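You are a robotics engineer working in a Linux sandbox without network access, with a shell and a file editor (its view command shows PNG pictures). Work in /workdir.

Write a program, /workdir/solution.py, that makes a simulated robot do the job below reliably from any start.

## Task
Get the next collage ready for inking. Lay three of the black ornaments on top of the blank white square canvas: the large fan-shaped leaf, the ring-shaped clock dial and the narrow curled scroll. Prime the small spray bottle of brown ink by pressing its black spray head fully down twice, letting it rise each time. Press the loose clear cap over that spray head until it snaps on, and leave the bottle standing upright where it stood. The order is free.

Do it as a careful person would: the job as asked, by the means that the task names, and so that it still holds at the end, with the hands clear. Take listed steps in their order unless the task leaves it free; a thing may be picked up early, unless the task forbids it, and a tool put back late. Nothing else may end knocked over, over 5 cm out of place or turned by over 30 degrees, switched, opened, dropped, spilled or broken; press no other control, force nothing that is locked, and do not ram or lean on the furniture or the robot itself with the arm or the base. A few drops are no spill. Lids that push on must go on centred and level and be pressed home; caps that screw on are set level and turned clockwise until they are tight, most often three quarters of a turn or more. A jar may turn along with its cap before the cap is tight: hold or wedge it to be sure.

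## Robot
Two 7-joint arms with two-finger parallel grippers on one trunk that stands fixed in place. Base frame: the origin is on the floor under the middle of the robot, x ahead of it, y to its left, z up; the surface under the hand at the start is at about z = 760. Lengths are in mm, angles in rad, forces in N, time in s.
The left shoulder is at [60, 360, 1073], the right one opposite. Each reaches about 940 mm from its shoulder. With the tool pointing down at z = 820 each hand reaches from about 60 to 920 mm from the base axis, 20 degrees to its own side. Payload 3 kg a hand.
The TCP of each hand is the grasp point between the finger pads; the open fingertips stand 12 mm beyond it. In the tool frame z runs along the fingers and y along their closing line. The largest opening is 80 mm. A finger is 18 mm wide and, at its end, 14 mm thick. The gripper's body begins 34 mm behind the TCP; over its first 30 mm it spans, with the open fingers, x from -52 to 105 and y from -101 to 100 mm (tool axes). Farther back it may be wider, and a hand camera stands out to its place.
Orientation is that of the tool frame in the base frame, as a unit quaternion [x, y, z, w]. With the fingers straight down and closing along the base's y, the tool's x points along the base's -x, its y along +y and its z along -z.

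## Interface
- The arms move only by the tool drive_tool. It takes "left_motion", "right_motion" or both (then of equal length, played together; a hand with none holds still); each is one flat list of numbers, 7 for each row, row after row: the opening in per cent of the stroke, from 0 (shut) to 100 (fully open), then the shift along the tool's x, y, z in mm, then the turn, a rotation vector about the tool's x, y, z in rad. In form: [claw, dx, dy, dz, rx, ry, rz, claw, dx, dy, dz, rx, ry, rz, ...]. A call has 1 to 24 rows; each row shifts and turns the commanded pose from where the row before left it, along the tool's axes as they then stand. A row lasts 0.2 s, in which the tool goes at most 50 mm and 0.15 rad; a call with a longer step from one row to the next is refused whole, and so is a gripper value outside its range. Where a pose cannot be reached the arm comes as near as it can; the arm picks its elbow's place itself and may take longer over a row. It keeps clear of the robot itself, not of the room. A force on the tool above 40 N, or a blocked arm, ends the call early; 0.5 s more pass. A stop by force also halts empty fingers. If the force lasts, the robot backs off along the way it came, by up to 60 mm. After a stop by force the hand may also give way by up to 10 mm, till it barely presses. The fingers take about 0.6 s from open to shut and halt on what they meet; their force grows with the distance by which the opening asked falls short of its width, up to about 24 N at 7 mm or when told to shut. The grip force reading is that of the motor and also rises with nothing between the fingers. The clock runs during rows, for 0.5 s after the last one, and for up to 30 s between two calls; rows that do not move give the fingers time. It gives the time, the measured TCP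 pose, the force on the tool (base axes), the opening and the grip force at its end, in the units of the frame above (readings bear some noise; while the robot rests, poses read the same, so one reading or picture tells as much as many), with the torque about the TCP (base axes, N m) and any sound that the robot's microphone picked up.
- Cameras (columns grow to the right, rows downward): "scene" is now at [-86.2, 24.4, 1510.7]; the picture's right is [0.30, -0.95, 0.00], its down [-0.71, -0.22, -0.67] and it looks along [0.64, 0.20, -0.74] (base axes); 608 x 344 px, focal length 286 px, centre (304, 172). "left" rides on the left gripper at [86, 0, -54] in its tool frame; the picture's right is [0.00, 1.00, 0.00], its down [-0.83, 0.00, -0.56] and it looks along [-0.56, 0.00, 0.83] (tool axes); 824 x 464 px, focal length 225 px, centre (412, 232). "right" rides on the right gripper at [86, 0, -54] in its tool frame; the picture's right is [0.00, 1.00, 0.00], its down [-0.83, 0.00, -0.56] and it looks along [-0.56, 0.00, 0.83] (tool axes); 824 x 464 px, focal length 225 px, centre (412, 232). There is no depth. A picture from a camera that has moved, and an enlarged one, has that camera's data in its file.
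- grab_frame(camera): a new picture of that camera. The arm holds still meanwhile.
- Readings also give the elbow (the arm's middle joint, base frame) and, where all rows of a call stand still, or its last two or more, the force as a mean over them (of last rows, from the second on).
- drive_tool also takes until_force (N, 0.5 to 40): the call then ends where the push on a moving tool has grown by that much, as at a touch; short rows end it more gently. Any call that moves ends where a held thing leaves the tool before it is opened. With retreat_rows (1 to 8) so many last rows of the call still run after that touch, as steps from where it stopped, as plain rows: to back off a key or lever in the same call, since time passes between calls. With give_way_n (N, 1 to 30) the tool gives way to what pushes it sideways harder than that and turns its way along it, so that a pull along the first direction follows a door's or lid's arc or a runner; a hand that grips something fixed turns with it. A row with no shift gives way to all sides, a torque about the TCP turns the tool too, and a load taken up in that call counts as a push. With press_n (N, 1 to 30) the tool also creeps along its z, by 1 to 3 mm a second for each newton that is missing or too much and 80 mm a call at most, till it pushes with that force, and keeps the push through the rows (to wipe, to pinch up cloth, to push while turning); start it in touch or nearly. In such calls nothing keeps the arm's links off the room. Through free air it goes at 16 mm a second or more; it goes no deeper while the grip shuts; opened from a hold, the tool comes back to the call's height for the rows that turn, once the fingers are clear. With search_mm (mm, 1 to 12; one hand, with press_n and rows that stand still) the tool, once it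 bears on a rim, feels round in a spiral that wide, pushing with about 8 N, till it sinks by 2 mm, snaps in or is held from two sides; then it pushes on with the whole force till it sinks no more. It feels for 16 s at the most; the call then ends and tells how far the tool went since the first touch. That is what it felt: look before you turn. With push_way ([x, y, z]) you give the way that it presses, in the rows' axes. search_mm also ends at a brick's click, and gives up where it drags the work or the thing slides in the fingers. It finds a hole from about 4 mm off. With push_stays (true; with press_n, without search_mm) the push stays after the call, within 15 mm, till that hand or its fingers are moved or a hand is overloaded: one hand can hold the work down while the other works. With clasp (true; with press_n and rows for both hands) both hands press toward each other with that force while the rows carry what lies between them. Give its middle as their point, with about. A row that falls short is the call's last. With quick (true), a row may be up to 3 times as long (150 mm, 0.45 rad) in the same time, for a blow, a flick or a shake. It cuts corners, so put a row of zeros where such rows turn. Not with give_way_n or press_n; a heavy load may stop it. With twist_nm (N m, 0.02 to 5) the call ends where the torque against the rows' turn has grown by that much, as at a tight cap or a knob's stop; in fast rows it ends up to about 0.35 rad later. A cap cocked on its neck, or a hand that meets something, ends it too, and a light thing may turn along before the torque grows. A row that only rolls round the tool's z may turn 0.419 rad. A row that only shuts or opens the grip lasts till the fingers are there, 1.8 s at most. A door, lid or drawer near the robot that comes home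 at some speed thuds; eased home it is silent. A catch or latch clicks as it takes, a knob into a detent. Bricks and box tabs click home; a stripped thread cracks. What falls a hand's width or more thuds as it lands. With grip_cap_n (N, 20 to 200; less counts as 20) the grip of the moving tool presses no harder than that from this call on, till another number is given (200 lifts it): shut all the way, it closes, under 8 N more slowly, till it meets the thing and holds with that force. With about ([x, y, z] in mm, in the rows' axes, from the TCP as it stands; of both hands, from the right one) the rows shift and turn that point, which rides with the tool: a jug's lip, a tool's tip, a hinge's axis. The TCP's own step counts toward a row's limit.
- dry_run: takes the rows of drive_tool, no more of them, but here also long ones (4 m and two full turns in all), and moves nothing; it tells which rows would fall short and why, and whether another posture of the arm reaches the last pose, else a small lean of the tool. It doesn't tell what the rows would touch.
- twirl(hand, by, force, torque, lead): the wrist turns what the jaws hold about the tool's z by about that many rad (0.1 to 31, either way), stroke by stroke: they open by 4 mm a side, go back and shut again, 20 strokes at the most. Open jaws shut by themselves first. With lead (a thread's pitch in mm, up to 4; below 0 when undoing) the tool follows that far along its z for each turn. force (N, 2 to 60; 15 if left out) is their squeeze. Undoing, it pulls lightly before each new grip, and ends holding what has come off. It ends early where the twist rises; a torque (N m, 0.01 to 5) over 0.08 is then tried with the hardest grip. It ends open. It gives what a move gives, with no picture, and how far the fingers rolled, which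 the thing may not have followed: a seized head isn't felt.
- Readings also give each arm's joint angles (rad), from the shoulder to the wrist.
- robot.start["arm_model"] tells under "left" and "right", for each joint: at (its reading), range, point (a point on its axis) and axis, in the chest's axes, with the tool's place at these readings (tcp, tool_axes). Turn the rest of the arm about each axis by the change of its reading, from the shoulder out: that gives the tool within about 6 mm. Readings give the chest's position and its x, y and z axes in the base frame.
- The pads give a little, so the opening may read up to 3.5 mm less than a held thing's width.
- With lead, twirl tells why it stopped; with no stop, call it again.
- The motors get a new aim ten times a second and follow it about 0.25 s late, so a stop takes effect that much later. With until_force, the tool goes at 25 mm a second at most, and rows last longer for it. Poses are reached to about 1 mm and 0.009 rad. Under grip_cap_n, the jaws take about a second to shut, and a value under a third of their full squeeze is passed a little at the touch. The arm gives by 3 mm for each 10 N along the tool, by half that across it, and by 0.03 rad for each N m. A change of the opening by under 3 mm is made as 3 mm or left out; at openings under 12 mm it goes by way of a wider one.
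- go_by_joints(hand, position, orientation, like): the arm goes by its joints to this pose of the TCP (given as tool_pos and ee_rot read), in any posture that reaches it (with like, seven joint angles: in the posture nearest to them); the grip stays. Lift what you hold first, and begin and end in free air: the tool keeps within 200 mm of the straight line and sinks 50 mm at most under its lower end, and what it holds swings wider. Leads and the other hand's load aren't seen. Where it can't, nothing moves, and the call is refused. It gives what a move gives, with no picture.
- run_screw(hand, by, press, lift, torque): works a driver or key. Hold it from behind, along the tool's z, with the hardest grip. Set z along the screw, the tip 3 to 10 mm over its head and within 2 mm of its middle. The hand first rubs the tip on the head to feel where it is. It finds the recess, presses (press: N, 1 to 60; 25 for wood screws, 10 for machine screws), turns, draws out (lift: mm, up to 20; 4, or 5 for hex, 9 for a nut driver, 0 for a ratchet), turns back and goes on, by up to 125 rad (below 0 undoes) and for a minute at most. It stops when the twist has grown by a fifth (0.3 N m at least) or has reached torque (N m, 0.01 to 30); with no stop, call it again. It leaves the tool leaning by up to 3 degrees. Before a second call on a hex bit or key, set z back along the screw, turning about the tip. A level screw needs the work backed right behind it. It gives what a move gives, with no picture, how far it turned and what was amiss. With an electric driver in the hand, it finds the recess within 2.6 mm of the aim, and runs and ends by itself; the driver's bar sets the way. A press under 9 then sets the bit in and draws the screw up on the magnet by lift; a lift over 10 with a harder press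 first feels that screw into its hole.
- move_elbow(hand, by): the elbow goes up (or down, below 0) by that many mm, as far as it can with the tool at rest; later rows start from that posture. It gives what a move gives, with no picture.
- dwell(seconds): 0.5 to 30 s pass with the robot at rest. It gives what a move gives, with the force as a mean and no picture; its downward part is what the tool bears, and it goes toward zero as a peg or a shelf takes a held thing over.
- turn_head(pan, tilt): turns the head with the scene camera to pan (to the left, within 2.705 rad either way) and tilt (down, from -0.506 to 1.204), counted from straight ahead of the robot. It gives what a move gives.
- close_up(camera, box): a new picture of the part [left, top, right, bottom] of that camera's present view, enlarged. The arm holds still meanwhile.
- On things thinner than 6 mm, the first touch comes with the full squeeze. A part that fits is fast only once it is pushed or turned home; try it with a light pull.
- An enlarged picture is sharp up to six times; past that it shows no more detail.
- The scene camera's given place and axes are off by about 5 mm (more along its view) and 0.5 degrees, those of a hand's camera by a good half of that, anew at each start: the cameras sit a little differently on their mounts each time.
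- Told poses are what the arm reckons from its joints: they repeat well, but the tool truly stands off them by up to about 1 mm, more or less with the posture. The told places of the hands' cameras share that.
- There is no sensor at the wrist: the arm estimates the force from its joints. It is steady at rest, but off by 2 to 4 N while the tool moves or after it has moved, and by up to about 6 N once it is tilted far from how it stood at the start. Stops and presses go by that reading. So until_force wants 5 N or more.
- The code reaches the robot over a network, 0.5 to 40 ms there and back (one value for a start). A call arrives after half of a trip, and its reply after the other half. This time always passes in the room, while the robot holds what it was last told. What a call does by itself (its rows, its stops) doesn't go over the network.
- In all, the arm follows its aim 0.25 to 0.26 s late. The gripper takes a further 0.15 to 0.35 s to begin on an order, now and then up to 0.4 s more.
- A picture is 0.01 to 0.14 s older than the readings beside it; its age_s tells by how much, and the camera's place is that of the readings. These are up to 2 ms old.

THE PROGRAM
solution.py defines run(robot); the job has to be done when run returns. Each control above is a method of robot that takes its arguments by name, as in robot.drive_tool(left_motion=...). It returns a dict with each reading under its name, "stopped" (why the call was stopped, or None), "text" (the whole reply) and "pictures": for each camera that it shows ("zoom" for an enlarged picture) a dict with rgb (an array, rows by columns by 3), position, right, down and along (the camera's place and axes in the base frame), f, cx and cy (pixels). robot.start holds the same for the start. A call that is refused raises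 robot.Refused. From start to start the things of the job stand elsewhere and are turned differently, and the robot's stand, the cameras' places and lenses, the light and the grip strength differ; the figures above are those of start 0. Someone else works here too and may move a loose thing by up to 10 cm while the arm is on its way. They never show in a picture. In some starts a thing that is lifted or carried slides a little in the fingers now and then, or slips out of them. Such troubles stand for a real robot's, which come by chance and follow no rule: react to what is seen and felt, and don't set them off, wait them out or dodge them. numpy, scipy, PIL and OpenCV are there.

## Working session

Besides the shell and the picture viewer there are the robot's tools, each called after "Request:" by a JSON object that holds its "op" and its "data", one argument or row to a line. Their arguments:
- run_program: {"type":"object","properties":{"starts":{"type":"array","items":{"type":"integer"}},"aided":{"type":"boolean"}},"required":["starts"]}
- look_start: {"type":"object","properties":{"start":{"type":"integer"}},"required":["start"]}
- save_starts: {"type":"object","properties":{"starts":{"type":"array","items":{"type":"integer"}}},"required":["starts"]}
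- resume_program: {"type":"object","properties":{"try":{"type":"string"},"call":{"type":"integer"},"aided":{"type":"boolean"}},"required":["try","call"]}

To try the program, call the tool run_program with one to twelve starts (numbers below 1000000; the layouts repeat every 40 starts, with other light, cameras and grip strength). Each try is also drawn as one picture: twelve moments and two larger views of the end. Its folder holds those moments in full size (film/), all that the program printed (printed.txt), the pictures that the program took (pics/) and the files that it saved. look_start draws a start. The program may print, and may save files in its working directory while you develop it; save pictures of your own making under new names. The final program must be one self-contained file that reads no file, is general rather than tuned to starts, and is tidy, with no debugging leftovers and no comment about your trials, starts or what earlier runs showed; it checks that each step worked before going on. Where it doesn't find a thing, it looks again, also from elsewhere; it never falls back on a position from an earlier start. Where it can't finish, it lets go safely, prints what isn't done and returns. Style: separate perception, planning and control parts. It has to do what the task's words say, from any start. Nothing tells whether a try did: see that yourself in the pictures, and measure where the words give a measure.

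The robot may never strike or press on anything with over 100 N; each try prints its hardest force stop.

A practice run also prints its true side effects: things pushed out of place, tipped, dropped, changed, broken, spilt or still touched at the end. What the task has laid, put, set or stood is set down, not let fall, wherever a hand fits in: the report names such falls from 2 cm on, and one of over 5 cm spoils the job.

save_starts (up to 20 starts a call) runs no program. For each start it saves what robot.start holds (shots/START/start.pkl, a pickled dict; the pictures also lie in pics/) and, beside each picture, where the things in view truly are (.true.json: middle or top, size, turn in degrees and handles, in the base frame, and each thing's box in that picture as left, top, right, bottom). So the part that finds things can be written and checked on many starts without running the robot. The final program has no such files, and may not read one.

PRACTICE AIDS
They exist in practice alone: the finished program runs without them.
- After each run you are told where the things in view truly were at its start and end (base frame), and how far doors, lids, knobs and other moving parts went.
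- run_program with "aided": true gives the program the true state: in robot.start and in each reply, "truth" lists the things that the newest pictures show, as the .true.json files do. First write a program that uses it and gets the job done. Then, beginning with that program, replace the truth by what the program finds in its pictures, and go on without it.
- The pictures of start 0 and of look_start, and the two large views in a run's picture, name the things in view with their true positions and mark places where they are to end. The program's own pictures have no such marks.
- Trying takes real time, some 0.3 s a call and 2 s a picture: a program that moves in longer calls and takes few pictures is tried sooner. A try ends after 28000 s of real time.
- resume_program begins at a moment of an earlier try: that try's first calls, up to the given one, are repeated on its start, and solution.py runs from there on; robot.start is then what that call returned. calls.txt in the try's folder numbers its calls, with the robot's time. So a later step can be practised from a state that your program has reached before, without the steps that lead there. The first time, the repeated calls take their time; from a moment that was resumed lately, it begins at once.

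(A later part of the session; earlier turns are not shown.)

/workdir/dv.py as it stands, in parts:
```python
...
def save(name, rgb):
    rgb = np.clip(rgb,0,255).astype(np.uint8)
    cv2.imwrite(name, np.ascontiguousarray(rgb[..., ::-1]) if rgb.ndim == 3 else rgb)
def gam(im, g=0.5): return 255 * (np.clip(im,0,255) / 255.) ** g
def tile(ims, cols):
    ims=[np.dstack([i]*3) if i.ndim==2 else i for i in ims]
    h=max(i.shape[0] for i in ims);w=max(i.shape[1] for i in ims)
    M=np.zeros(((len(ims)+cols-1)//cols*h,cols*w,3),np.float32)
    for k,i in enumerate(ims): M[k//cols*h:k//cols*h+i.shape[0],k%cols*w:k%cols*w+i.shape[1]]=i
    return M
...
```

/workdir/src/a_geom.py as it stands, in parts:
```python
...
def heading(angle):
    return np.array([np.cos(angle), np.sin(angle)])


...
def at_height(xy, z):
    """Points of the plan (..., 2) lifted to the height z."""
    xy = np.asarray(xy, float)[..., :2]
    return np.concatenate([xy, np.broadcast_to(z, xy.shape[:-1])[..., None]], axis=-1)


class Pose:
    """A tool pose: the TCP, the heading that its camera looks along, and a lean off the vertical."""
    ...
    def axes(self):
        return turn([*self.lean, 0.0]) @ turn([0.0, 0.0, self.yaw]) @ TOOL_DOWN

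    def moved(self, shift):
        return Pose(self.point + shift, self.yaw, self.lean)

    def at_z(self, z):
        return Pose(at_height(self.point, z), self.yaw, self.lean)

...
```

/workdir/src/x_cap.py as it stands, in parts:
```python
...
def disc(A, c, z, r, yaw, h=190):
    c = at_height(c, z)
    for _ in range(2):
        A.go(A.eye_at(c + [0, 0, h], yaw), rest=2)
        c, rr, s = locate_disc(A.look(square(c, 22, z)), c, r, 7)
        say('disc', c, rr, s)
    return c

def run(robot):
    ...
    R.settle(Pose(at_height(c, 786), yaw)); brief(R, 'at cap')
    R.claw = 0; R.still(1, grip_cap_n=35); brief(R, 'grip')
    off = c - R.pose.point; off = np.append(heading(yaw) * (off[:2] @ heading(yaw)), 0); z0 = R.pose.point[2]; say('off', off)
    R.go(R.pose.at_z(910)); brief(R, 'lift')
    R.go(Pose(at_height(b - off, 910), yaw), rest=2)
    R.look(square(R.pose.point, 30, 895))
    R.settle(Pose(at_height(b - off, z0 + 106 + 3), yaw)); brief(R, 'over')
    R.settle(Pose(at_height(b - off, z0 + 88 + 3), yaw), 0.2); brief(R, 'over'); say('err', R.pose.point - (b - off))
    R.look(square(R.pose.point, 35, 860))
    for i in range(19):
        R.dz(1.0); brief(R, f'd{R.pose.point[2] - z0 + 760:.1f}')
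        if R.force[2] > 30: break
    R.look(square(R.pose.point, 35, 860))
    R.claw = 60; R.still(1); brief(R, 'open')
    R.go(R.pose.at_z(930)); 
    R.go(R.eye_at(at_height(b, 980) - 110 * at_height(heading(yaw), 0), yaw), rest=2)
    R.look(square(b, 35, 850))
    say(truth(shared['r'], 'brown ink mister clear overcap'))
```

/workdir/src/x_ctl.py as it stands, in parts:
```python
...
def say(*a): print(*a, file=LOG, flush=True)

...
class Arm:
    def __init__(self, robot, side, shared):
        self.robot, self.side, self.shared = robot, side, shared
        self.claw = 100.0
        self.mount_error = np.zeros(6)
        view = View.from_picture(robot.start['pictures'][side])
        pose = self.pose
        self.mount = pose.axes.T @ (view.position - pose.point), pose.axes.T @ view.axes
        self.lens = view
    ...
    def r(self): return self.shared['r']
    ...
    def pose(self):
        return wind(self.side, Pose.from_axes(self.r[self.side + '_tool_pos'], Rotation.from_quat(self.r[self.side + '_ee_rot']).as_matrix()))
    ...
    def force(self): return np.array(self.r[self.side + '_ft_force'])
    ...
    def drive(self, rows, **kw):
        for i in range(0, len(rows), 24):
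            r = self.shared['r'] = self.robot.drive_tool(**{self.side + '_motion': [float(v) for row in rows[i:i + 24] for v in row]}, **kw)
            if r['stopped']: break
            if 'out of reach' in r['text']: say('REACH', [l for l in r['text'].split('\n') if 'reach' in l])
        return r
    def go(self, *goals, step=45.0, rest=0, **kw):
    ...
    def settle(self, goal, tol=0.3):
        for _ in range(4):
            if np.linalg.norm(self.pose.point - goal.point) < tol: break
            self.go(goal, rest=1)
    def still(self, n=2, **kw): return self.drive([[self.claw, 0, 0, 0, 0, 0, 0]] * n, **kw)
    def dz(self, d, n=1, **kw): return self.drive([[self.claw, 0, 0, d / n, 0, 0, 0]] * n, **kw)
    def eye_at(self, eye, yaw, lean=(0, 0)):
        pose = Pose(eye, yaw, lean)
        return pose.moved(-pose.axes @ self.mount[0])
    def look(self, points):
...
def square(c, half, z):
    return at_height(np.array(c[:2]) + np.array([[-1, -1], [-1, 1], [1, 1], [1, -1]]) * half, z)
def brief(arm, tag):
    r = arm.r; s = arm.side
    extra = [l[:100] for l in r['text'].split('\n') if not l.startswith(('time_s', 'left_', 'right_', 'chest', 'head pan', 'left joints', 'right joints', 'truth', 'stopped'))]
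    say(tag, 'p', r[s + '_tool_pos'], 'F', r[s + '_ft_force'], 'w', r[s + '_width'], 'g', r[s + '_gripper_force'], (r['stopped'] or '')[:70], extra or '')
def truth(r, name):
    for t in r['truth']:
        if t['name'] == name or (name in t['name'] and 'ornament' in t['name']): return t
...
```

```bash
cd /workdir && cat runs/010_start4/log.txt; echo; cat runs/010_start7/log.txt
```

```text
calib [-0.95  0.91  5.33 -0.01  0.01  0.  ] 763.2767763779167
disc [420.81 -69.   836.  ] 13.401624899391223 0.9186600494119272
disc [420.82 -69.13 836.  ] 13.388317846023195 0.9185626554152898
disc [ 390.76 -168.91  790.  ] 11.2867346248618 0.8197061827579646
disc [ 390.86 -168.78  790.  ] 11.314057121193063 0.8168520228549464
at cap p [390.6, -168.9, 785.5] F [-1.3, 0.9, 0.4] w 43.9 g 0.1  
grip p [390.7, -168.9, 785.5] F [-1.2, 0.9, 0.4] w 24.1 g 32.1  
off [0.04 0.15 0.  ]
lift p [390.9, -169.3, 910.1] F [1.1, 0.7, -1.4] w 24.1 g 32.0  
over p [420.7, -69.8, 894.1] F [0.6, -0.1, 1.0] w 24.1 g 31.8  
over p [420.5, -68.9, 877.0] F [-0.5, 0.1, -0.4] w 24.1 g 31.6  
err [-0.28  0.38 41.  ]
d850.2 p [420.2, -69.6, 875.7] F [1.0, 0.4, -0.6] w 24.1 g 31.7  
d849.1 p [420.6, -69.5, 874.6] F [0.7, 1.0, -1.8] w 24.1 g 32.0  
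d848.1 p [420.4, -69.6, 873.6] F [0.1, 0.5, -1.0] w 24.1 g 32.0  
d848.0 p [420.4, -69.5, 873.5] F [-0.4, 0.1, 1.8] w 24.1 g 32.1  
d848.0 p [420.6, -69.4, 873.5] F [-1.2, -0.4, 4.3] w 24.1 g 31.8  
d848.0 p [420.8, -69.2, 873.5] F [-1.5, -0.5, 7.1] w 24.1 g 31.7  
d847.9 p [421.1, -69.1, 873.4] F [-1.4, 0.7, 9.1] w 24.1 g 31.9  
d847.9 p [421.1, -69.0, 873.4] F [0.0, 0.0, 11.1] w 24.1 g 32.2  
d847.8 p [421.2, -68.8, 873.3] F [-0.6, -0.7, 14.1] w 24.1 g 32.2  
d847.8 p [421.4, -68.6, 873.3] F [-1.3, -1.4, 16.8] w 24.1 g 32.1  
d847.9 p [421.6, -68.2, 873.4] F [-2.0, -1.5, 18.5] w 24.1 g 32.0  
d847.8 p [421.8, -68.2, 873.3] F [-2.4, -0.7, 20.6] w 24.1 g 32.3  
d847.7 p [422.0, -68.1, 873.2] F [-2.8, -0.6, 22.8] w 24.1 g 32.1  
d847.7 p [422.4, -68.2, 873.2] F [-3.3, -0.7, 25.7] w 24.1 g 32.2  
d847.0 p [422.8, -67.6, 872.5] F [-1.0, -1.8, 25.4] w 24.5 g 32.0  
d845.9 p [422.6, -67.5, 871.4] F [-0.4, -0.8, 24.3] w 24.5 g 32.2  
d845.2 p [422.7, -67.5, 870.7] F [-0.6, -0.7, 26.9] w 24.5 g 33.0  
d844.4 p [422.8, -67.4, 869.9] F [-2.8, -0.6, 27.6] w 24.5 g 32.5  
d844.0 p [422.9, -67.3, 869.5] F [-3.2, -1.2, 28.7] w 24.5 g 32.4  
open p [423.2, -67.0, 870.8] F [-0.5, 1.1, -0.6] w 48.6 g 0.0  
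{'name': 'brown ink mister clear overcap', 'centre': [421.0, -70.0, 864.0], 'size': [26.0, 24.0, 31.0], 'yaw': -91.0, 'tilt': 0, 'foot_top_z': [848.0, 879.0]}

calib [-0.5   3.2  -3.98 -0.    0.    0.01] 761.1325287633872
disc [420.43 -21.05 836.  ] 13.235310636895147 0.9190465451234786
disc [420.32 -21.14 836.  ] 13.28592842520263 0.9193290761022602
disc [ 390.67 -120.96  790.  ] 11.172113769960367 0.8208495815027035
disc [ 390.77 -121.12  790.  ] 11.164747732548772 0.8219358211677981
at cap p [390.8, -121.3, 786.0] F [0.3, -0.5, 0.5] w 44.0 g 0.0  
grip p [390.9, -121.3, 786.1] F [0.5, -0.4, 0.5] w 24.2 g 37.0  
off [0.04 0.13 0.  ]
lift p [391.7, -121.2, 910.0] F [1.7, 0.7, 0.8] w 24.2 g 36.5  
over p [420.2, -20.3, 894.6] F [0.3, 0.1, 0.5] w 24.2 g 37.3  
over p [420.4, -21.4, 876.8] F [1.1, 0.2, 0.2] w 24.2 g 37.0  
err [ 0.12 -0.13 40.8 ]
d849.7 p [420.1, -21.3, 875.8] F [1.0, 0.2, 0.3] w 24.2 g 37.1  
d848.5 p [420.1, -21.3, 874.6] F [0.9, 0.3, 0.8] w 24.2 g 37.3  
d848.0 p [420.3, -21.4, 874.1] F [1.0, 0.1, 1.8] w 24.2 g 36.3  
d848.0 p [420.4, -21.3, 874.1] F [0.8, 0.0, 3.3] w 24.2 g 36.2  
d848.0 p [420.5, -21.2, 874.1] F [0.2, -0.5, 6.1] w 24.2 g 37.3  
d848.0 p [420.3, -21.2, 874.1] F [1.2, -0.8, 7.7] w 24.2 g 36.9  
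d848.0 p [420.6, -20.9, 874.1] F [-0.5, -1.5, 11.5] w 24.2 g 36.9  
d848.0 p [420.3, -20.7, 874.1] F [0.0, -2.2, 14.3] w 24.2 g 36.9  
d847.9 p [420.3, -21.0, 874.0] F [-0.4, -0.6, 15.0] w 24.2 g 36.6  
d848.0 p [420.5, -20.6, 874.1] F [-1.0, -1.4, 17.8] w 24.2 g 36.7  
d847.9 p [420.7, -20.7, 874.0] F [-1.3, -1.5, 19.7] w 24.2 g 37.2  
d847.9 p [421.0, -20.4, 874.0] F [-1.7, -1.8, 22.6] w 24.2 g 36.9  
d847.9 p [421.5, -20.0, 874.0] F [-2.2, -2.0, 25.2] w 24.2 g 36.9  
d847.7 p [421.5, -19.3, 873.8] F [-1.3, -2.1, 26.8] w 24.2 g 37.0  
d847.4 p [421.6, -19.7, 873.5] F [-1.8, -1.7, 28.2] w 24.2 g 36.8  
d846.3 p [422.2, -19.0, 872.4] F [-1.1, -1.9, 27.9] w 24.4 g 36.9  
d844.6 p [421.8, -18.7, 870.7] F [-0.9, 0.5, 24.6] w 24.3 g 36.7  
d841.7 p [421.4, -19.0, 867.8] F [0.9, 2.1, 14.7] w 24.4 g 36.9  
d838.7 p [421.3, -19.1, 864.8] F [1.1, 2.6, 13.6] w 24.3 g 36.8  
open p [421.4, -18.8, 866.0] F [0.3, 0.9, -0.2] w 48.3 g 0.0  
{'name': 'brown ink mister clear overcap', 'centre': [419.0, -23.0, 858.0], 'size': [26.0, 24.0, 31.0], 'yaw': -93.0, 'tilt': 1, 'foot_top_z': [842.0, 873.0]}
```

```bash
cd /workdir && python - <<'EOF'
s=open('src/x_cap.py').read()
a=s.index("    R.look(square(R.pose.point, 35, 860))\n    for i in range(19)")
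b=s.index("    R.claw = 60; R.still(1)")
s=s[:a]+'''    aim = b - off
    grid = sorted([(i * .5, j * .5) for i in range(-3, 4) for j in range(-3, 4) if i * i + j * j <= 10], key=lambda p: np.hypot(*p))
    for k, (dx, dy) in enumerate(grid):
        g = Pose(at_height(aim + [dx, dy, 0], z0 + 88 + 1.0), yaw)
        R.settle(g, 0.25)
        p0 = R.pose.point - aim
        R.dz(2.5, 3)
        p1 = R.pose.point - aim
        say(k, p0[:2], p1[:2], f'{R.pose.point[2] - z0 + 760:.1f}', R.force, 'IN' if R.pose.point[2] - z0 + 760 < 847.3 else '')
        if k % 6 == 0: R.look(square(b, 16, 848))
        R.dz(-3.5, 2)
    R.go(R.pose.at_z(915))
    b = disc(R, b, 836, 13.2, yaw)
    return
'''+s[b:]
open('src/x_cap2.py','w').write(s)
EOF
cat src/a_geom.py src/b_calib.py src/c_plastic.py src/d_orn.py src/e_round.py src/x_ctl.py src/x_cap2.py > solution.py
```

```text
(no output)
```

Request:
{"op": "run_program", "data": {
  "starts": [4],
  "aided": true
}}

```text
start 4: the program ran to its end; ended at 242 s after 254 calls; force stops 0; side effects: brown mister overcap is still touched; picture: runs/011_start4/film.png
truly, at the start (base frame, mm): acanthus leaf ornament middle [682.0, 122.0, 764.0], turned -90.0 degrees; blank canvas middle [334.0, 102.0, 768.0], turned 2.0 degrees; clock dial ornament middle [662.0, 187.0, 763.0], turned 10.0 degrees; scroll ornament middle [700.0, 42.0, 763.0], turned -90.0 degrees; brown ink mister spray head middle [420.0, -70.0, 859.0], slid to -0.0 (shut 0.0, open 5.0); brown ink mister pump collar middle [420.0, -70.0, 806.0], turned -90.0 degrees; teal ink mister spray head middle [580.0, -380.0, 859.0], slid to -0.0 (shut 0.0, open 5.0); teal ink mister clear overcap middle [580.0, -380.0, 856.0], turned -90.0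 degrees; teal ink mister pump collar middle [580.0, -380.0, 806.0], turned -90.0 degrees; brown ink mister middle [420.0, -70.0, 797.0], turned -90.0 degrees; paper violet middle [616.0, 328.0, 789.0], turned -90.0 degrees; keyhole ornament middle [650.0, -150.0, 763.0], turned -90.0 degrees; filigree diamond ornament middle [650.0, -210.0, 762.0], turned -90.0 degrees; brown ink mister clear overcap middle [390.0, -170.0, 775.0], turned -90.0 degrees; paper violet middle [558.0, 342.0, 789.0], turned -90.0 degrees; paper violet middle [593.0, 371.0, 789.0], turned -90.0 degrees
truly, at the end (base frame, mm): acanthus leaf ornament middle [682.0, 122.0, 764.0], turned -90.0 degrees; blank canvas middle [334.0, 102.0, 768.0], turned 2.0 degrees; clock dial ornament middle [662.0, 187.0, 763.0], turned 10.0 degrees; scroll ornament middle [700.0, 42.0, 763.0], turned -90.0 degrees; brown ink mister spray head middle [420.0, -70.0, 859.0], slid to -0.0 (shut 0.0, open 5.0); brown ink mister pump collar middle [420.0, -70.0, 806.0], turned -90.0 degrees; brown ink mister clear overcap middle [445.0, 12.0, 961.0], turned -90.0 degrees; brown ink mister middle [420.0, -70.0, 797.0], turned -90.0 degrees; paint-stained paper sheet middle [684.0, 80.0, 762.0], its own corners [[532.0, 180.0, 761.0], [540.0, -30.0, 761.0], [828.0, -14.0, 778.0], [829.0, 190.0, 765.0]], 100% lying open; keyhole ornament middle [650.0, -150.0, 763.0], turned -90.0 degrees; silicone craft mat middle [725.0, -10.0, 760.0], turned -90.0 degrees; filigree diamond ornament middle [650.0, -210.0, 762.0], turned -90.0 degrees; paper violet middle [556.0, 398.0, 789.0], turned -90.0 degrees; paper violet middle [558.0, 342.0, 789.0], turned -90.0 degrees; water mister middle [788.0, 53.0, 776.0], turned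 23.0 degrees; paper violet middle [616.0, 328.0, 789.0], turned -90.0 degrees
truly, parts that move: brown ink mister spray head slides from 0 (shut) to 5 (open) mm: -0 at the start, -0 to -0 on the way, -0 at the end; teal ink mister spray head slides from 0 (shut) to 5 (open) mm: -0 at the start, -0 to -0 on the way, -0 at the end; water mister spray head slides from 0 (shut) to 5 (open) mm: -0 at the start, -0 to -0 on the way, -0 at the end
```

```bash
cd /workdir && cat runs/011_start4/log.txt
```

```text
calib [-0.95  0.91  5.33 -0.01  0.01  0.  ] 763.2767763779167
disc [420.8  -68.94 836.  ] 13.396407170056477 0.9186183065346163
disc [420.9 -69.1 836. ] 13.352148244121286 0.9184490010651325
disc [ 390.79 -168.68  790.  ] 11.26779516245613 0.820936414935554
disc [ 390.84 -168.75  790.  ] 11.313121665347502 0.8124708805176242
at cap p [391.0, -168.6, 786.2] F [-0.7, 1.5, 0.8] w 43.9 g 0.1  
grip p [391.0, -168.4, 786.2] F [-0.7, 0.5, -0.2] w 24.1 g 31.8  
off [-0.11 -0.37  0.  ]
lift p [390.5, -167.8, 910.0] F [1.4, 1.5, -0.5] w 24.1 g 31.8  
over p [420.8, -68.5, 894.8] F [-0.2, 0.4, -0.4] w 24.1 g 31.6  
over p [421.4, -68.8, 876.4] F [1.1, 0.6, 0.3] w 24.1 g 32.3  
err [ 0.39 -0.07 40.4 ]
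0 [-0.51  0.23] [-0.51  0.53] 847.9 [0.2 0.4 0.9] 
1 [-0.51  0.03] [-0.61  0.13] 847.9 [-0.6  1.1  0.4] 
2 [-0.61 -0.17] [-0.21  0.13] 847.9 [-1.   0.3  2.5] 
3 [0.29 0.33] [0.49 0.63] 847.9 [-0.4  0.9  2.8] 
4 [1.29 0.03] [1.49 0.03] 847.9 [-0.8  1.4  1.9] 
5 [-0.31 -0.27] [-0.21 -0.17] 847.8 [0.1 1.5 1. ] 
6 [-0.51  0.93] [-0.51  0.23] 847.9 [-0.8  1.6  3.3] 
7 [ 0.99 -0.97] [ 1.29 -0.67] 847.7 [-1.5 -0.7  2.9] 
8 [0.79 0.83] [0.99 1.13] 847.8 [-0.6  0.8  1.4] 
9 [-1.41  0.13] [-1.21  0.23] 847.9 [ 0.6 -0.2  3.9] 
10 [-0.11 -1.07] [-0.11 -0.67] 847.9 [ 0.  -0.4  2.2] 
11 [0.29 1.63] [0.29 1.83] 847.8 [ 0.1 -0.4  2.4] 
12 [0.69 0.33] [0.89 0.63] 847.6 [0.2 1.3 2.2] 
13 [-1.01 -0.57] [-0.91 -0.47] 847.8 [0.4 1.2 1.7] 
14 [-0.41  0.53] [-0.41  0.23] 848.0 [0.3 0.2 2.5] 
15 [-0.61 -0.37] [-0.41 -0.47] 847.9 [0.3 2.3 1.8] 
16 [0.49 1.33] [0.39 1.93] 847.8 [0.3 1.2 2.2] 
17 [ 0.49 -1.17] [ 0.69 -0.97] 847.7 [-1.2  0.1  3.3] 
18 [0.69 0.93] [0.69 0.83] 847.8 [-0.5  2.1  1.7] 
19 [ 1.19 -0.27] [ 1.49 -0.17] 847.6 [-1.   0.6  4.7] 
20 [-0.01  0.43] [0.39 0.53] 847.8 [-1.3  0.7  3.2] 
21 [-1.11 -1.37] [-0.71 -1.07] 847.8 [-0.5  1.6  1.7] 
22 [-0.71  0.03] [-0.61  0.03] 847.9 [-0.3  0.6  1.7] 
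23 [ 0.39 -1.47] [ 0.59 -1.47] 847.9 [-0.2  2.   3.4] 
24 [0.89 0.23] [0.09 0.73] 847.8 [1.2 1.9 1.7] 
25 [-1.71 -0.97] [-1.31 -0.87] 847.9 [-1.3  1.   2.6] 
26 [-0.41 -1.27] [ 0.19 -1.27] 847.8 [0.3 0.  3.4] 
27 [0.79 1.13] [0.99 2.13] 847.8 [0.6 0.6 3.7] 
28 [1.29 0.63] [1.39 0.13] 847.8 [-1.2 -0.7  6.2] 
29 [-1.61 -0.57] [-1.51 -0.27] 847.7 [-0.6  1.   3.6] 
30 [-1.91  1.03] [-1.61  1.03] 847.7 [-0.7  1.3  3.4] 
31 [ 0.19 -1.17] [ 0.59 -0.97] 847.8 [-0.8  0.2  1.5] 
32 [-0.61  1.13] [-0.31  1.33] 847.8 [-0.5  0.6  6.4] 
33 [ 0.19 -2.17] [ 0.79 -1.47] 847.6 [-0.5  2.   4.4] 
34 [0.09 1.43] [0.39 1.43] 847.8 [0.  2.  2.5] 
35 [ 2.39 -0.47] [ 1.59 -0.47] 848.0 [-0.6  0.4  1.9] 
36 [1.59 0.63] [1.79 0.63] 847.8 [-0.6  0.9  3.2] 
disc [421.25 -68.8  836.  ] 13.354497392988844 0.9196306651569983
disc [421.05 -69.   836.  ] 13.40447381598214 0.9188129572771888
```

```bash
cd /workdir && sed -n 15,45p runs/011_start4/calls.txt | cut -c1-170; ls runs/011_start4/pics/*zoom.png | tr '\n' ' '
```

```text
15 24.6 s close_up
16 25.8 s drive_tool
17 25.8 s close_up
18 26.9 s drive_tool
19 27.9 s drive_tool
20 28.8 s drive_tool
21 29.7 s drive_tool
22 31.4 s drive_tool
23 32.5 s drive_tool
24 34.0 s drive_tool
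25 34.0 s close_up
26 34.9 s drive_tool
27 35.8 s drive_tool
28 36.7 s drive_tool
29 37.6 s drive_tool
30 38.5 s drive_tool
31 39.5 s drive_tool
32 40.4 s drive_tool
33 41.3 s drive_tool
34 42.2 s drive_tool
35 43.1 s drive_tool
36 44.0 s drive_tool
37 44.9 s drive_tool
38 46.0 s drive_tool
39 46.0 s close_up
40 46.9 s drive_tool
41 47.8 s drive_tool
42 48.9 s drive_tool
43 49.9 s drive_tool
44 50.8 s drive_tool
45 51.7 s drive_tool
runs/011_start4/pics/004_zoom.png runs/011_start4/pics/006_zoom.png runs/011_start4/pics/009_zoom.png runs/011_start4/pics/011_zoom.png runs/011_start4/pics/014_zoom.png runs/011_start4/pics/016_zoom.png runs/011_start4/pics/018_zoom.png runs/011_start4/pics/020_zoom.png runs/011_start4/pics/030_zoom.png runs/011_start4/pics/046_zoom.png runs/011_start4/pics/086_zoom.png runs/011_start4/pics/126_zoom.png runs/011_start4/pics/164_zoom.png runs/011_start4/pics/205_zoom.png runs/011_start4/pics/243_zoom.png runs/011_start4/pics/281_zoom.png runs/011_start4/pics/285_zoom.png runs/011_start4/pics/287_zoom.png 
```

```bash
cd /workdir && sed -i "s/view = View.from_picture(robot.start\['pictures'\]\[side\])/view = View.from_picture((robot.start if side in robot.start.get('pictures', {}) else robot.grab_frame(camera=side))['pictures'][side])/" src/x_ctl.py && cat > src/x_cap3.py <<'EOF'

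def run(robot):
    np.set_printoptions(precision=2, suppress=True)
    shared = {'r': robot.start}
    R = Arm(robot, 'right', shared); R.claw = 0
    aim = np.array([421.0, -68.73]); z0 = 786.2; yaw = 1.28
    R.still(1, grip_cap_n=200); brief(R, 'grip')
    R.settle(Pose(at_height(aim, z0 + 88 + 1.0), yaw), 0.25)
    for i in range(30):
        p = R.pose
        step = np.append(0.7 * (aim - p.point[:2]), -1.0)
        R.drive([[0, *(p.axes.T @ step), 0, 0, 0]])
        brief(R, f'd{R.pose.point[2] - z0 + 760:.1f}')
        if R.force[2] > 35 or R.r['stopped']: break
    R.look(square(R.pose.point, 35, 850))
    R.claw = 60; R.still(1); brief(R, 'open')
    R.go(R.pose.at_z(930)); 
    R.go(R.eye_at(at_height(aim, 980) - 110 * at_height(heading(yaw), 0), yaw), rest=2)
    R.look(square(aim, 35, 850))
    say(truth(shared['r'], 'brown ink mister clear overcap'))
EOF
cat src/a_geom.py src/x_ctl.py src/x_cap3.py > solution.py
```

```text
(no output)
```

Request:
{"op": "resume_program", "data": {
  "try": "011_start4",
  "call": 38,
  "aided": true
}}

```text
start 4: the program ran to its end; ended at 69 s after 31 calls; force stops 0; side effects: none; picture: runs/012_start4/film.png
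truly, at the start (base frame, mm): acanthus leaf ornament middle [682.0, 122.0, 764.0], turned -90.0 degrees; blank canvas middle [334.0, 102.0, 768.0], turned 2.0 degrees; clock dial ornament middle [662.0, 187.0, 763.0], turned 10.0 degrees; scroll ornament middle [700.0, 42.0, 763.0], turned -90.0 degrees; brown ink mister spray head middle [420.0, -70.0, 859.0], slid to -0.0 (shut 0.0, open 5.0); brown ink mister pump collar middle [420.0, -70.0, 806.0], turned -90.0 degrees; teal ink mister spray head middle [580.0, -380.0, 859.0], slid to -0.0 (shut 0.0, open 5.0); teal ink mister clear overcap middle [580.0, -380.0, 856.0], turned -90.0 degrees; teal ink mister pump collar middle [580.0, -380.0, 806.0], turned -90.0 degrees; brown ink mister middle [420.0, -70.0, 797.0], turned -90.0 degrees; paper violet middle [616.0, 328.0, 789.0], turned -90.0 degrees; keyhole ornament middle [650.0, -150.0, 763.0], turned -90.0 degrees; filigree diamond ornament middle [650.0, -210.0, 762.0], turned -90.0 degrees; brown ink mister clear overcap middle [390.0, -170.0, 775.0], turned -90.0 degrees; paper violet middle [558.0, 342.0, 789.0], turned -90.0 degrees; paper violet middle [593.0, 371.0, 789.0], turned -90.0 degrees
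truly, at the end (base frame, mm): acanthus leaf ornament middle [682.0, 122.0, 764.0], turned -90.0 degrees; blank canvas middle [334.0, 102.0, 768.0], turned 2.0 degrees; clock dial ornament middle [662.0, 187.0, 763.0], turned 10.0 degrees; scroll ornament middle [700.0, 42.0, 763.0], turned -90.0 degrees; brown ink mister spray head middle [420.0, -70.0, 859.0], slid to -0.0 (shut 0.0, open 5.0); brown ink mister pump collar middle [420.0, -70.0, 806.0], turned -90.0 degrees; brown ink mister clear overcap middle [420.0, -70.0, 864.0], turned -91.0 degrees; brown ink mister middle [420.0, -70.0, 797.0], turned -90.0 degrees; keyhole ornament middle [650.0, -150.0, 763.0], turned -90.0 degrees; filigree diamond ornament middle [650.0, -210.0, 762.0], turned -90.0 degrees; teal ink mister pump collar middle [580.0, -380.0, 806.0], turned -90.0 degrees; teal ink mister middle [580.0, -380.0, 797.0], turned -90.0 degrees; paint-stained paper sheet middle [684.0, 80.0, 762.0], its own corners [[532.0, 180.0, 761.0], [540.0, -30.0, 761.0], [828.0, -14.0, 778.0], [829.0, 190.0, 765.0]], 100% lying open; silicone craft mat middle [725.0, -10.0, 760.0], turned -90.0 degrees; paper violet middle [556.0, 398.0, 789.0], turned -90.0 degrees; paper violet middle [558.0, 342.0, 789.0], turned -90.0 degrees
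truly, parts that move: brown ink mister spray head slides from 0 (shut) to 5 (open) mm: -0 at the start, -0 to -0 on the way, -0 at the end; teal ink mister spray head slides from 0 (shut) to 5 (open) mm: -0 at the start, -0 to -0 on the way, -0 at the end; water mister spray head slides from 0 (shut) to 5 (open) mm: -0 at the start, -0 to -0 on the way, -0 at the end
```

```bash
cd /workdir && cat $(ls -d runs/012*)/log.txt
```

```text
grip p [420.6, -68.1, 873.9] F [0.3, 0.4, 1.8] w 24.1 g 40.6  
d848.6 p [421.3, -68.1, 874.8] F [-0.2, 0.3, -1.3] w 24.1 g 40.6  
d848.0 p [421.0, -69.1, 874.2] F [0.6, 1.1, 0.9] w 24.1 g 41.1  
d847.9 p [421.0, -69.0, 874.1] F [0.3, 0.8, 3.0] w 24.1 g 40.9  
d847.9 p [421.2, -68.8, 874.1] F [-0.3, 0.2, 5.4] w 24.1 g 40.4  
d847.8 p [421.6, -68.7, 874.0] F [-0.6, -0.5, 8.2] w 24.1 g 40.6  
d847.8 p [421.4, -68.2, 874.0] F [0.6, -0.9, 9.4] w 24.1 g 40.6  
d847.8 p [421.3, -68.2, 874.0] F [0.7, -0.6, 11.7] w 24.1 g 40.7  
d847.7 p [421.3, -68.0, 873.9] F [0.6, -0.8, 14.3] w 24.1 g 40.1  
d847.7 p [421.5, -68.2, 873.9] F [0.9, 0.7, 15.9] w 24.1 g 40.6  
d847.6 p [421.6, -68.2, 873.8] F [0.2, 0.5, 18.7] w 24.1 g 40.1  
d847.6 p [421.4, -68.3, 873.8] F [2.0, 1.1, 20.6] w 24.1 g 40.8  
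d847.5 p [421.4, -68.3, 873.7] F [2.1, 0.8, 22.9] w 24.1 g 41.1  
d847.5 p [421.3, -68.5, 873.7] F [2.1, 2.3, 25.1] w 24.1 g 40.6  
d847.4 p [421.3, -68.5, 873.6] F [1.6, 2.0, 27.8] w 24.1 g 41.1  
d847.4 p [421.4, -68.5, 873.6] F [0.8, 1.3, 30.5] w 24.1 g 39.8  
d847.3 p [421.3, -68.5, 873.5] F [2.4, 0.3, 32.8] w 24.1 g 40.7  
d847.1 p [421.4, -68.3, 873.3] F [2.1, 0.1, 34.4] w 24.1 g 40.6  
d847.0 p [421.3, -68.4, 873.2] F [3.4, 2.3, 34.5] w 24.1 g 40.7  
d845.4 p [421.1, -68.5, 871.6] F [4.0, 2.5, 34.7] w 24.1 g 41.1  
d844.4 p [421.1, -68.7, 870.6] F [3.8, 3.2, 35.9] w 24.5 g 41.0  
open p [420.8, -68.8, 870.6] F [0.1, -0.1, 0.5] w 48.3 g 0.1  
{'name': 'brown ink mister clear overcap', 'centre': [420.0, -70.0, 864.0], 'size': [26.0, 24.0, 31.0], 'yaw': -91.0, 'tilt': 0, 'foot_top_z': [848.0, 879.0]}
```

```bash
cd /workdir && python - <<'EOF'
from dv import *
ims=[gam(cv2.imread(f'runs/011_start4/pics/{n}_zoom.png')[...,::-1].astype(float),0.55)[:,130:700] for n in ('086','126','164','205','243','281')]
save('v/a.png',tile(ims,3))
EOF
```

```text
(no output)
```

View /workdir/v/a.png

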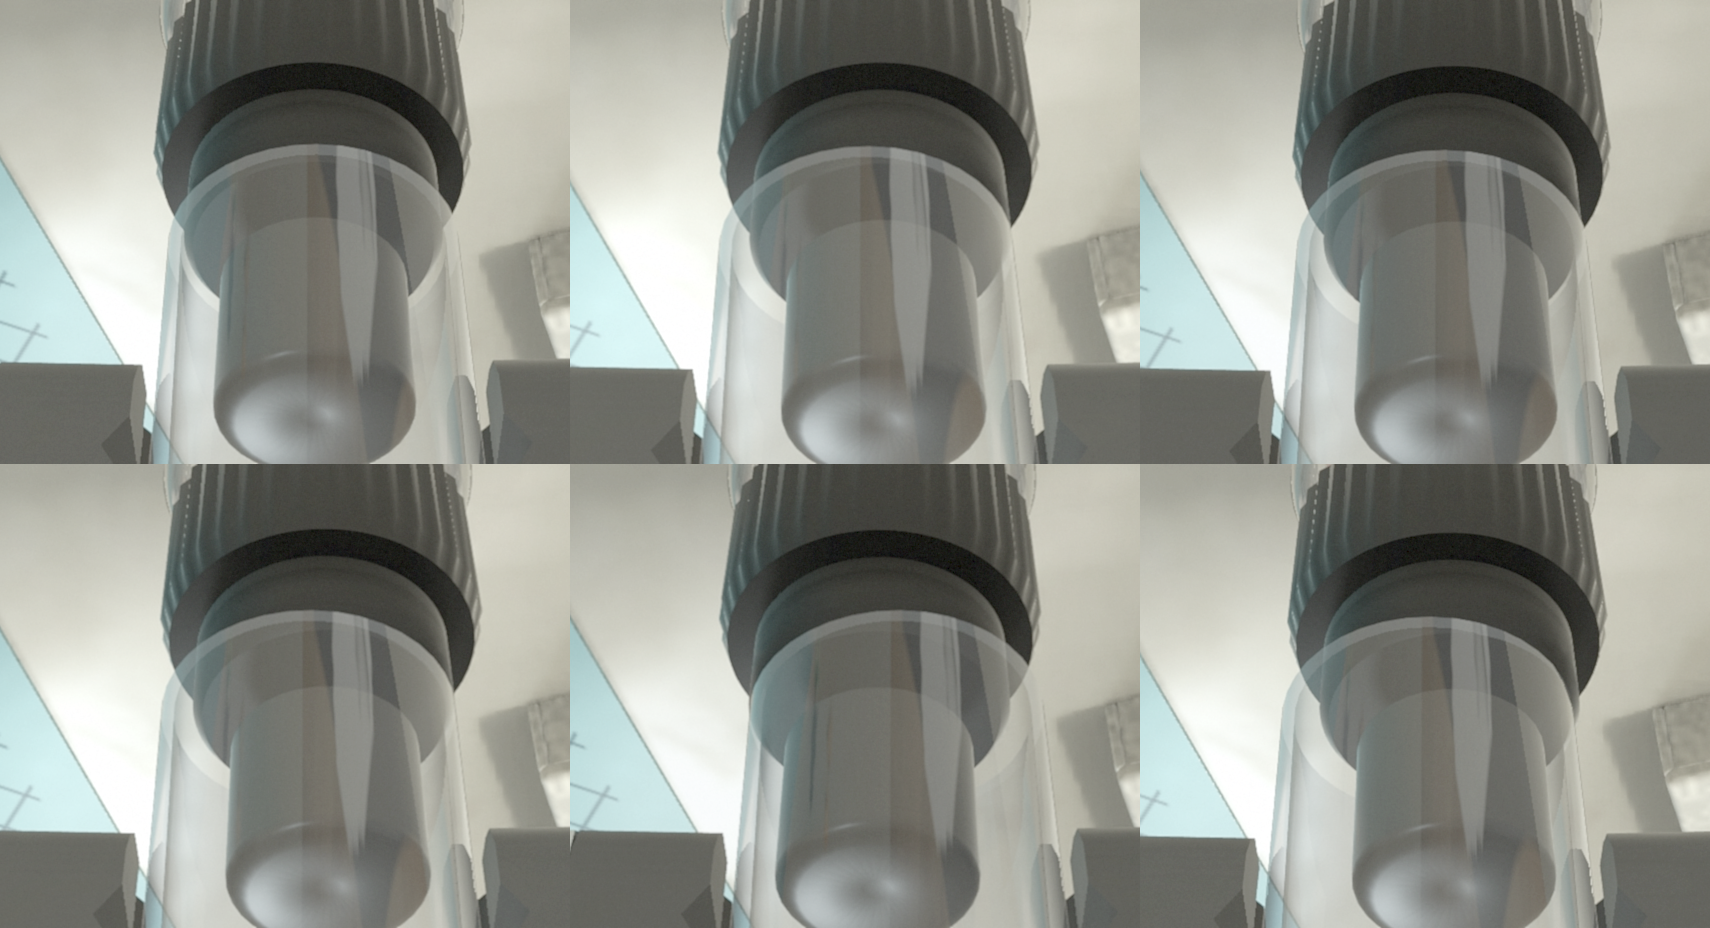

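```bash
cd /workdir && python - <<'EOF'
s=open('src/x_cap3.py').read()
a=s.index("    for i in range(30)")
b=s.index("    R.look(square(R.pose.point, 35, 850))")
s=s[:a]+'''    R.still(3, press_n=28, search_mm=2); brief(R, f'd{R.pose.point[2] - z0 + 760:.1f}'); say(R.r['text'])
'''+s[b:]
open('src/x_cap4.py','w').write(s)
EOF
cat src/a_geom.py src/x_ctl.py src/x_cap4.py > solution.py
```

```text
(no output)
```

Request:
{"op": "resume_program", "data": {
  "try": "011_start4",
  "call": 38,
  "aided": true
}}

```text
start 4: the program ran to its end; ended at 72 s after 12 calls; force stops 0; side effects: none; picture: runs/013_start4/film.png
truly, at the start (base frame, mm): acanthus leaf ornament middle [682.0, 122.0, 764.0], turned -90.0 degrees; blank canvas middle [334.0, 102.0, 768.0], turned 2.0 degrees; clock dial ornament middle [662.0, 187.0, 763.0], turned 10.0 degrees; scroll ornament middle [700.0, 42.0, 763.0], turned -90.0 degrees; brown ink mister spray head middle [420.0, -70.0, 859.0], slid to -0.0 (shut 0.0, open 5.0); brown ink mister pump collar middle [420.0, -70.0, 806.0], turned -90.0 degrees; teal ink mister spray head middle [580.0, -380.0, 859.0], slid to -0.0 (shut 0.0, open 5.0); teal ink mister clear overcap middle [580.0, -380.0, 856.0], turned -90.0 degrees; teal ink mister pump collar middle [580.0, -380.0, 806.0], turned -90.0 degrees; brown ink mister middle [420.0, -70.0, 797.0], turned -90.0 degrees; paper violet middle [616.0, 328.0, 789.0], turned -90.0 degrees; keyhole ornament middle [650.0, -150.0, 763.0], turned -90.0 degrees; filigree diamond ornament middle [650.0, -210.0, 762.0], turned -90.0 degrees; brown ink mister clear overcap middle [390.0, -170.0, 775.0], turned -90.0 degrees; paper violet middle [558.0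, 342.0, 789.0], turned -90.0 degrees; paper violet middle [593.0, 371.0, 789.0], turned -90.0 degrees
truly, at the end (base frame, mm): acanthus leaf ornament middle [682.0, 122.0, 764.0], turned -90.0 degrees; blank canvas middle [334.0, 102.0, 768.0], turned 2.0 degrees; clock dial ornament middle [662.0, 187.0, 763.0], turned 10.0 degrees; scroll ornament middle [700.0, 42.0, 763.0], turned -90.0 degrees; brown ink mister spray head middle [420.0, -70.0, 859.0], slid to -0.0 (shut 0.0, open 5.0); brown ink mister pump collar middle [420.0, -70.0, 806.0], turned -90.0 degrees; brown ink mister clear overcap middle [421.0, -72.0, 864.0], turned -91.0 degrees; brown ink mister middle [420.0, -70.0, 797.0], turned -90.0 degrees; keyhole ornament middle [650.0, -150.0, 763.0], turned -90.0 degrees; filigree diamond ornament middle [650.0, -210.0, 762.0], turned -90.0 degrees; teal ink mister pump collar middle [580.0, -380.0, 806.0], turned -90.0 degrees; teal ink mister middle [580.0, -380.0, 797.0], turned -90.0 degrees; paint-stained paper sheet middle [684.0, 80.0, 762.0], its own corners [[532.0, 180.0, 761.0], [540.0, -30.0, 761.0], [828.0, -14.0, 778.0], [829.0, 190.0, 765.0]], 100% lying open; silicone craft mat middle [725.0, -10.0, 760.0], turned -90.0 degrees; paper violet middle [556.0, 398.0, 789.0], turned -90.0 degrees; paper violet middle [558.0, 342.0, 789.0], turned -90.0 degrees
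truly, parts that move: brown ink mister spray head slides from 0 (shut) to 5 (open) mm: -0 at the start, -0 to -0 on the way, -0 at the end; teal ink mister spray head slides from 0 (shut) to 5 (open) mm: -0 at the start, -0 to -0 on the way, -0 at the end
```

```bash
cd /workdir && cat $(ls -d runs/013*)/log.txt | cut -c1-400
```

```text
grip p [420.6, -68.1, 873.9] F [0.4, 0.4, 1.8] w 24.1 g 40.6  
d847.9 p [421.6, -69.6, 874.1] F [-0.6, 1.8, 7.4] w 24.1 g 40.8  ['the right tool went since the first touch: [0.7, -1.4, 0.0]']
time_s: 68.0
left_tool_pos: [330.6, 520.4, 1081.1]
left_ee_rot: [0.0, 1.0, 0.0, 0.0]
left_ft_force: [2.0, 1.9, -1.3]
left_mean force: [2.62, 2.13, -1.3]
left_ft_torque: [-0.35, 0.26, -0.07]
left_width: 79.9
left_gripper_force: 0.0
left_joint angles: [-0.202, -0.799, -0.297, 2.723, -0.225, 1.206, -0.33]
left_elbow: [-113.2, 348.9, 1350.0]
right_tool_pos: [421.6, -69.6, 874.1]
right_ee_rot: [-0.591, 0.807, 0.001, 0.003]
right_ft_force: [-0.6, 1.8, 7.4]
right_mean force: [-0.36, 0.91, 7.99]
right_ft_torque: [0.11, 0.08, -0.05]
right_width: 24.1
right_gripper_force: 40.8
right_joint angles: [0.073, 0.138, 0.583, 2.525, -0.155, 0.501, -0.476]
right_elbow: [168.0, -307.0, 1377.1]
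right joints allow a turn about the tool's z of: [2.618, -3.84]
the right tool went since the first touch: [0.7, -1.4, 0.0]
chest position: [-0.2, 0.0, 1073.0]
chest axes: [[1.0, 0.0, 0.0001], [0.0, 1.0, 0.0], [-0.0001, 0.0, 1.0]]
head pan, tilt: [-0.34, 0.988]
open p [421.6, -69.7, 874.0] F [0.1, 0.8, 0.9] w 48.3 g 0.0  
{'name': 'brown ink mister clear overcap', 'centre': [421.0, -72.0, 864.0], 'size': [26.0, 24.0, 31.0], 'yaw': -91.0, 'tilt': 0, 'foot_top_z': [848.0, 879.0]}
```

```bash
cd /workdir && cat > src/x_cap5.py <<'EOF'

def run(robot):
    np.set_printoptions(precision=2, suppress=True)
    shared = {'r': robot.start}
    R = Arm(robot, 'right', shared); R.claw = 0
    aim = np.array([421.0, -68.73]); drop = 26.2; yaw = 1.28
    R.still(1, grip_cap_n=200); brief(R, 'grip')
    def at(mouth, lean):
        p = Pose(mouth, yaw, lean)
        return p.moved(-drop * p.axes[:, 2])
    def mouth():
        p = R.pose
        return p.point + drop * p.axes[:, 2] - [*aim, 848]
    def rep(t): brief(R, f'{t} {mouth()} {R.pose.lean}')
    way = heading(yaw + np.pi / 2)          # the low edge
    def lean(a): return a * np.array([-way[1], way[0]])
    R.settle(at([*aim, 851], lean(0)), 0.3)
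    R.settle(at([*(aim + 1.2 * way), 851], lean(0.12)), 0.3); rep('tilted')
    def step(d, a0, a1):
        here = R.pose
        m = here.point + drop * here.axes[:, 2]
        goal = at(m + d, here.lean + lean(a1 - a0))
        R.go(goal)
    for i in range(5):
        step([0, 0, -1], 0, 0); rep('down')
        if R.force[2] > 3: break
    R.look(square(aim, 18, 850))
    for i in range(4):
        step([*(-0.5 * way), -0.3], 0, 0); rep('hook')
    R.look(square(aim, 18, 850))
    for i in range(6):
        step([0, 0, -0.6], 0, -0.02); rep('level')
    R.look(square(aim, 18, 850))
    for i in range(20):
        step([0, 0, -1], 0, 0); rep('push')
        if R.force[2] > 33 or R.r['stopped']: break
    R.look(square(aim, 18, 850))
    R.claw = 60; R.still(1); brief(R, 'open')
    R.go(R.pose.at_z(930)); 
    R.go(R.eye_at(at_height(aim, 980) - 110 * at_height(heading(yaw), 0), yaw), rest=2)
    R.look(square(aim, 35, 850))
    say(truth(shared['r'], 'brown ink mister clear overcap'))
EOF
cat src/a_geom.py src/x_ctl.py src/x_cap5.py > solution.py
```

```text
(no output)
```

Request:
{"op": "resume_program", "data": {
  "try": "011_start4",
  "call": 38,
  "aided": true
}}

```text
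start 4: the program ran to its end; ended at 80 s after 48 calls; force stops 0; side effects: none; picture: runs/014_start4/film.png
truly, at the start (base frame, mm): acanthus leaf ornament middle [682.0, 122.0, 764.0], turned -90.0 degrees; blank canvas middle [334.0, 102.0, 768.0], turned 2.0 degrees; clock dial ornament middle [662.0, 187.0, 763.0], turned 10.0 degrees; scroll ornament middle [700.0, 42.0, 763.0], turned -90.0 degrees; brown ink mister spray head middle [420.0, -70.0, 859.0], slid to -0.0 (shut 0.0, open 5.0); brown ink mister pump collar middle [420.0, -70.0, 806.0], turned -90.0 degrees; teal ink mister spray head middle [580.0, -380.0, 859.0], slid to -0.0 (shut 0.0, open 5.0); teal ink mister clear overcap middle [580.0, -380.0, 856.0], turned -90.0 degrees; teal ink mister pump collar middle [580.0, -380.0, 806.0], turned -90.0 degrees; brown ink mister middle [420.0, -70.0, 797.0], turned -90.0 degrees; paper violet middle [616.0, 328.0, 789.0], turned -90.0 degrees; keyhole ornament middle [650.0, -150.0, 763.0], turned -90.0 degrees; filigree diamond ornament middle [650.0, -210.0, 762.0], turned -90.0 degrees; brown ink mister clear overcap middle [390.0, -170.0, 775.0], turned -90.0 degrees; paper violet middle [558.0, 342.0, 789.0], turned -90.0 degrees; paper violet middle [593.0, 371.0, 789.0], turned -90.0 degrees
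truly, at the end (base frame, mm): acanthus leaf ornament middle [682.0, 122.0, 764.0], turned -90.0 degrees; blank canvas middle [334.0, 102.0, 768.0], turned 2.0 degrees; clock dial ornament middle [662.0, 187.0, 763.0], turned 10.0 degrees; scroll ornament middle [700.0, 42.0, 763.0], turned -90.0 degrees; brown ink mister spray head middle [422.0, -70.0, 859.0], slid to -0.0 (shut 0.0, open 5.0); brown ink mister pump collar middle [422.0, -70.0, 806.0], turned -89.0 degrees; brown ink mister clear overcap middle [422.0, -70.0, 856.0], turned -90.0 degrees; brown ink mister middle [422.0, -70.0, 797.0], turned -89.0 degrees; keyhole ornament middle [650.0, -150.0, 763.0], turned -90.0 degrees; filigree diamond ornament middle [650.0, -210.0, 762.0], turned -90.0 degrees; teal ink mister pump collar middle [580.0, -380.0, 806.0], turned -90.0 degrees; teal ink mister middle [580.0, -380.0, 797.0], turned -90.0 degrees; paint-stained paper sheet middle [684.0, 80.0, 762.0], its own corners [[532.0, 180.0, 761.0], [540.0, -30.0, 761.0], [828.0, -14.0, 778.0], [829.0, 190.0, 765.0]], 100% lying open; silicone craft mat middle [725.0, -10.0, 760.0], turned -90.0 degrees; paper violet middle [556.0, 398.0, 789.0], turned -90.0 degrees; paper violet middle [558.0, 342.0, 789.0], turned -90.0 degrees
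truly, parts that move: brown ink mister spray head slides from 0 (shut) to 5 (open) mm: -0 at the start, -0 to -0 on the way, -0 at the end; teal ink mister spray head slides from 0 (shut) to 5 (open) mm: -0 at the start, -0 to -0 on the way, -0 at the end
```

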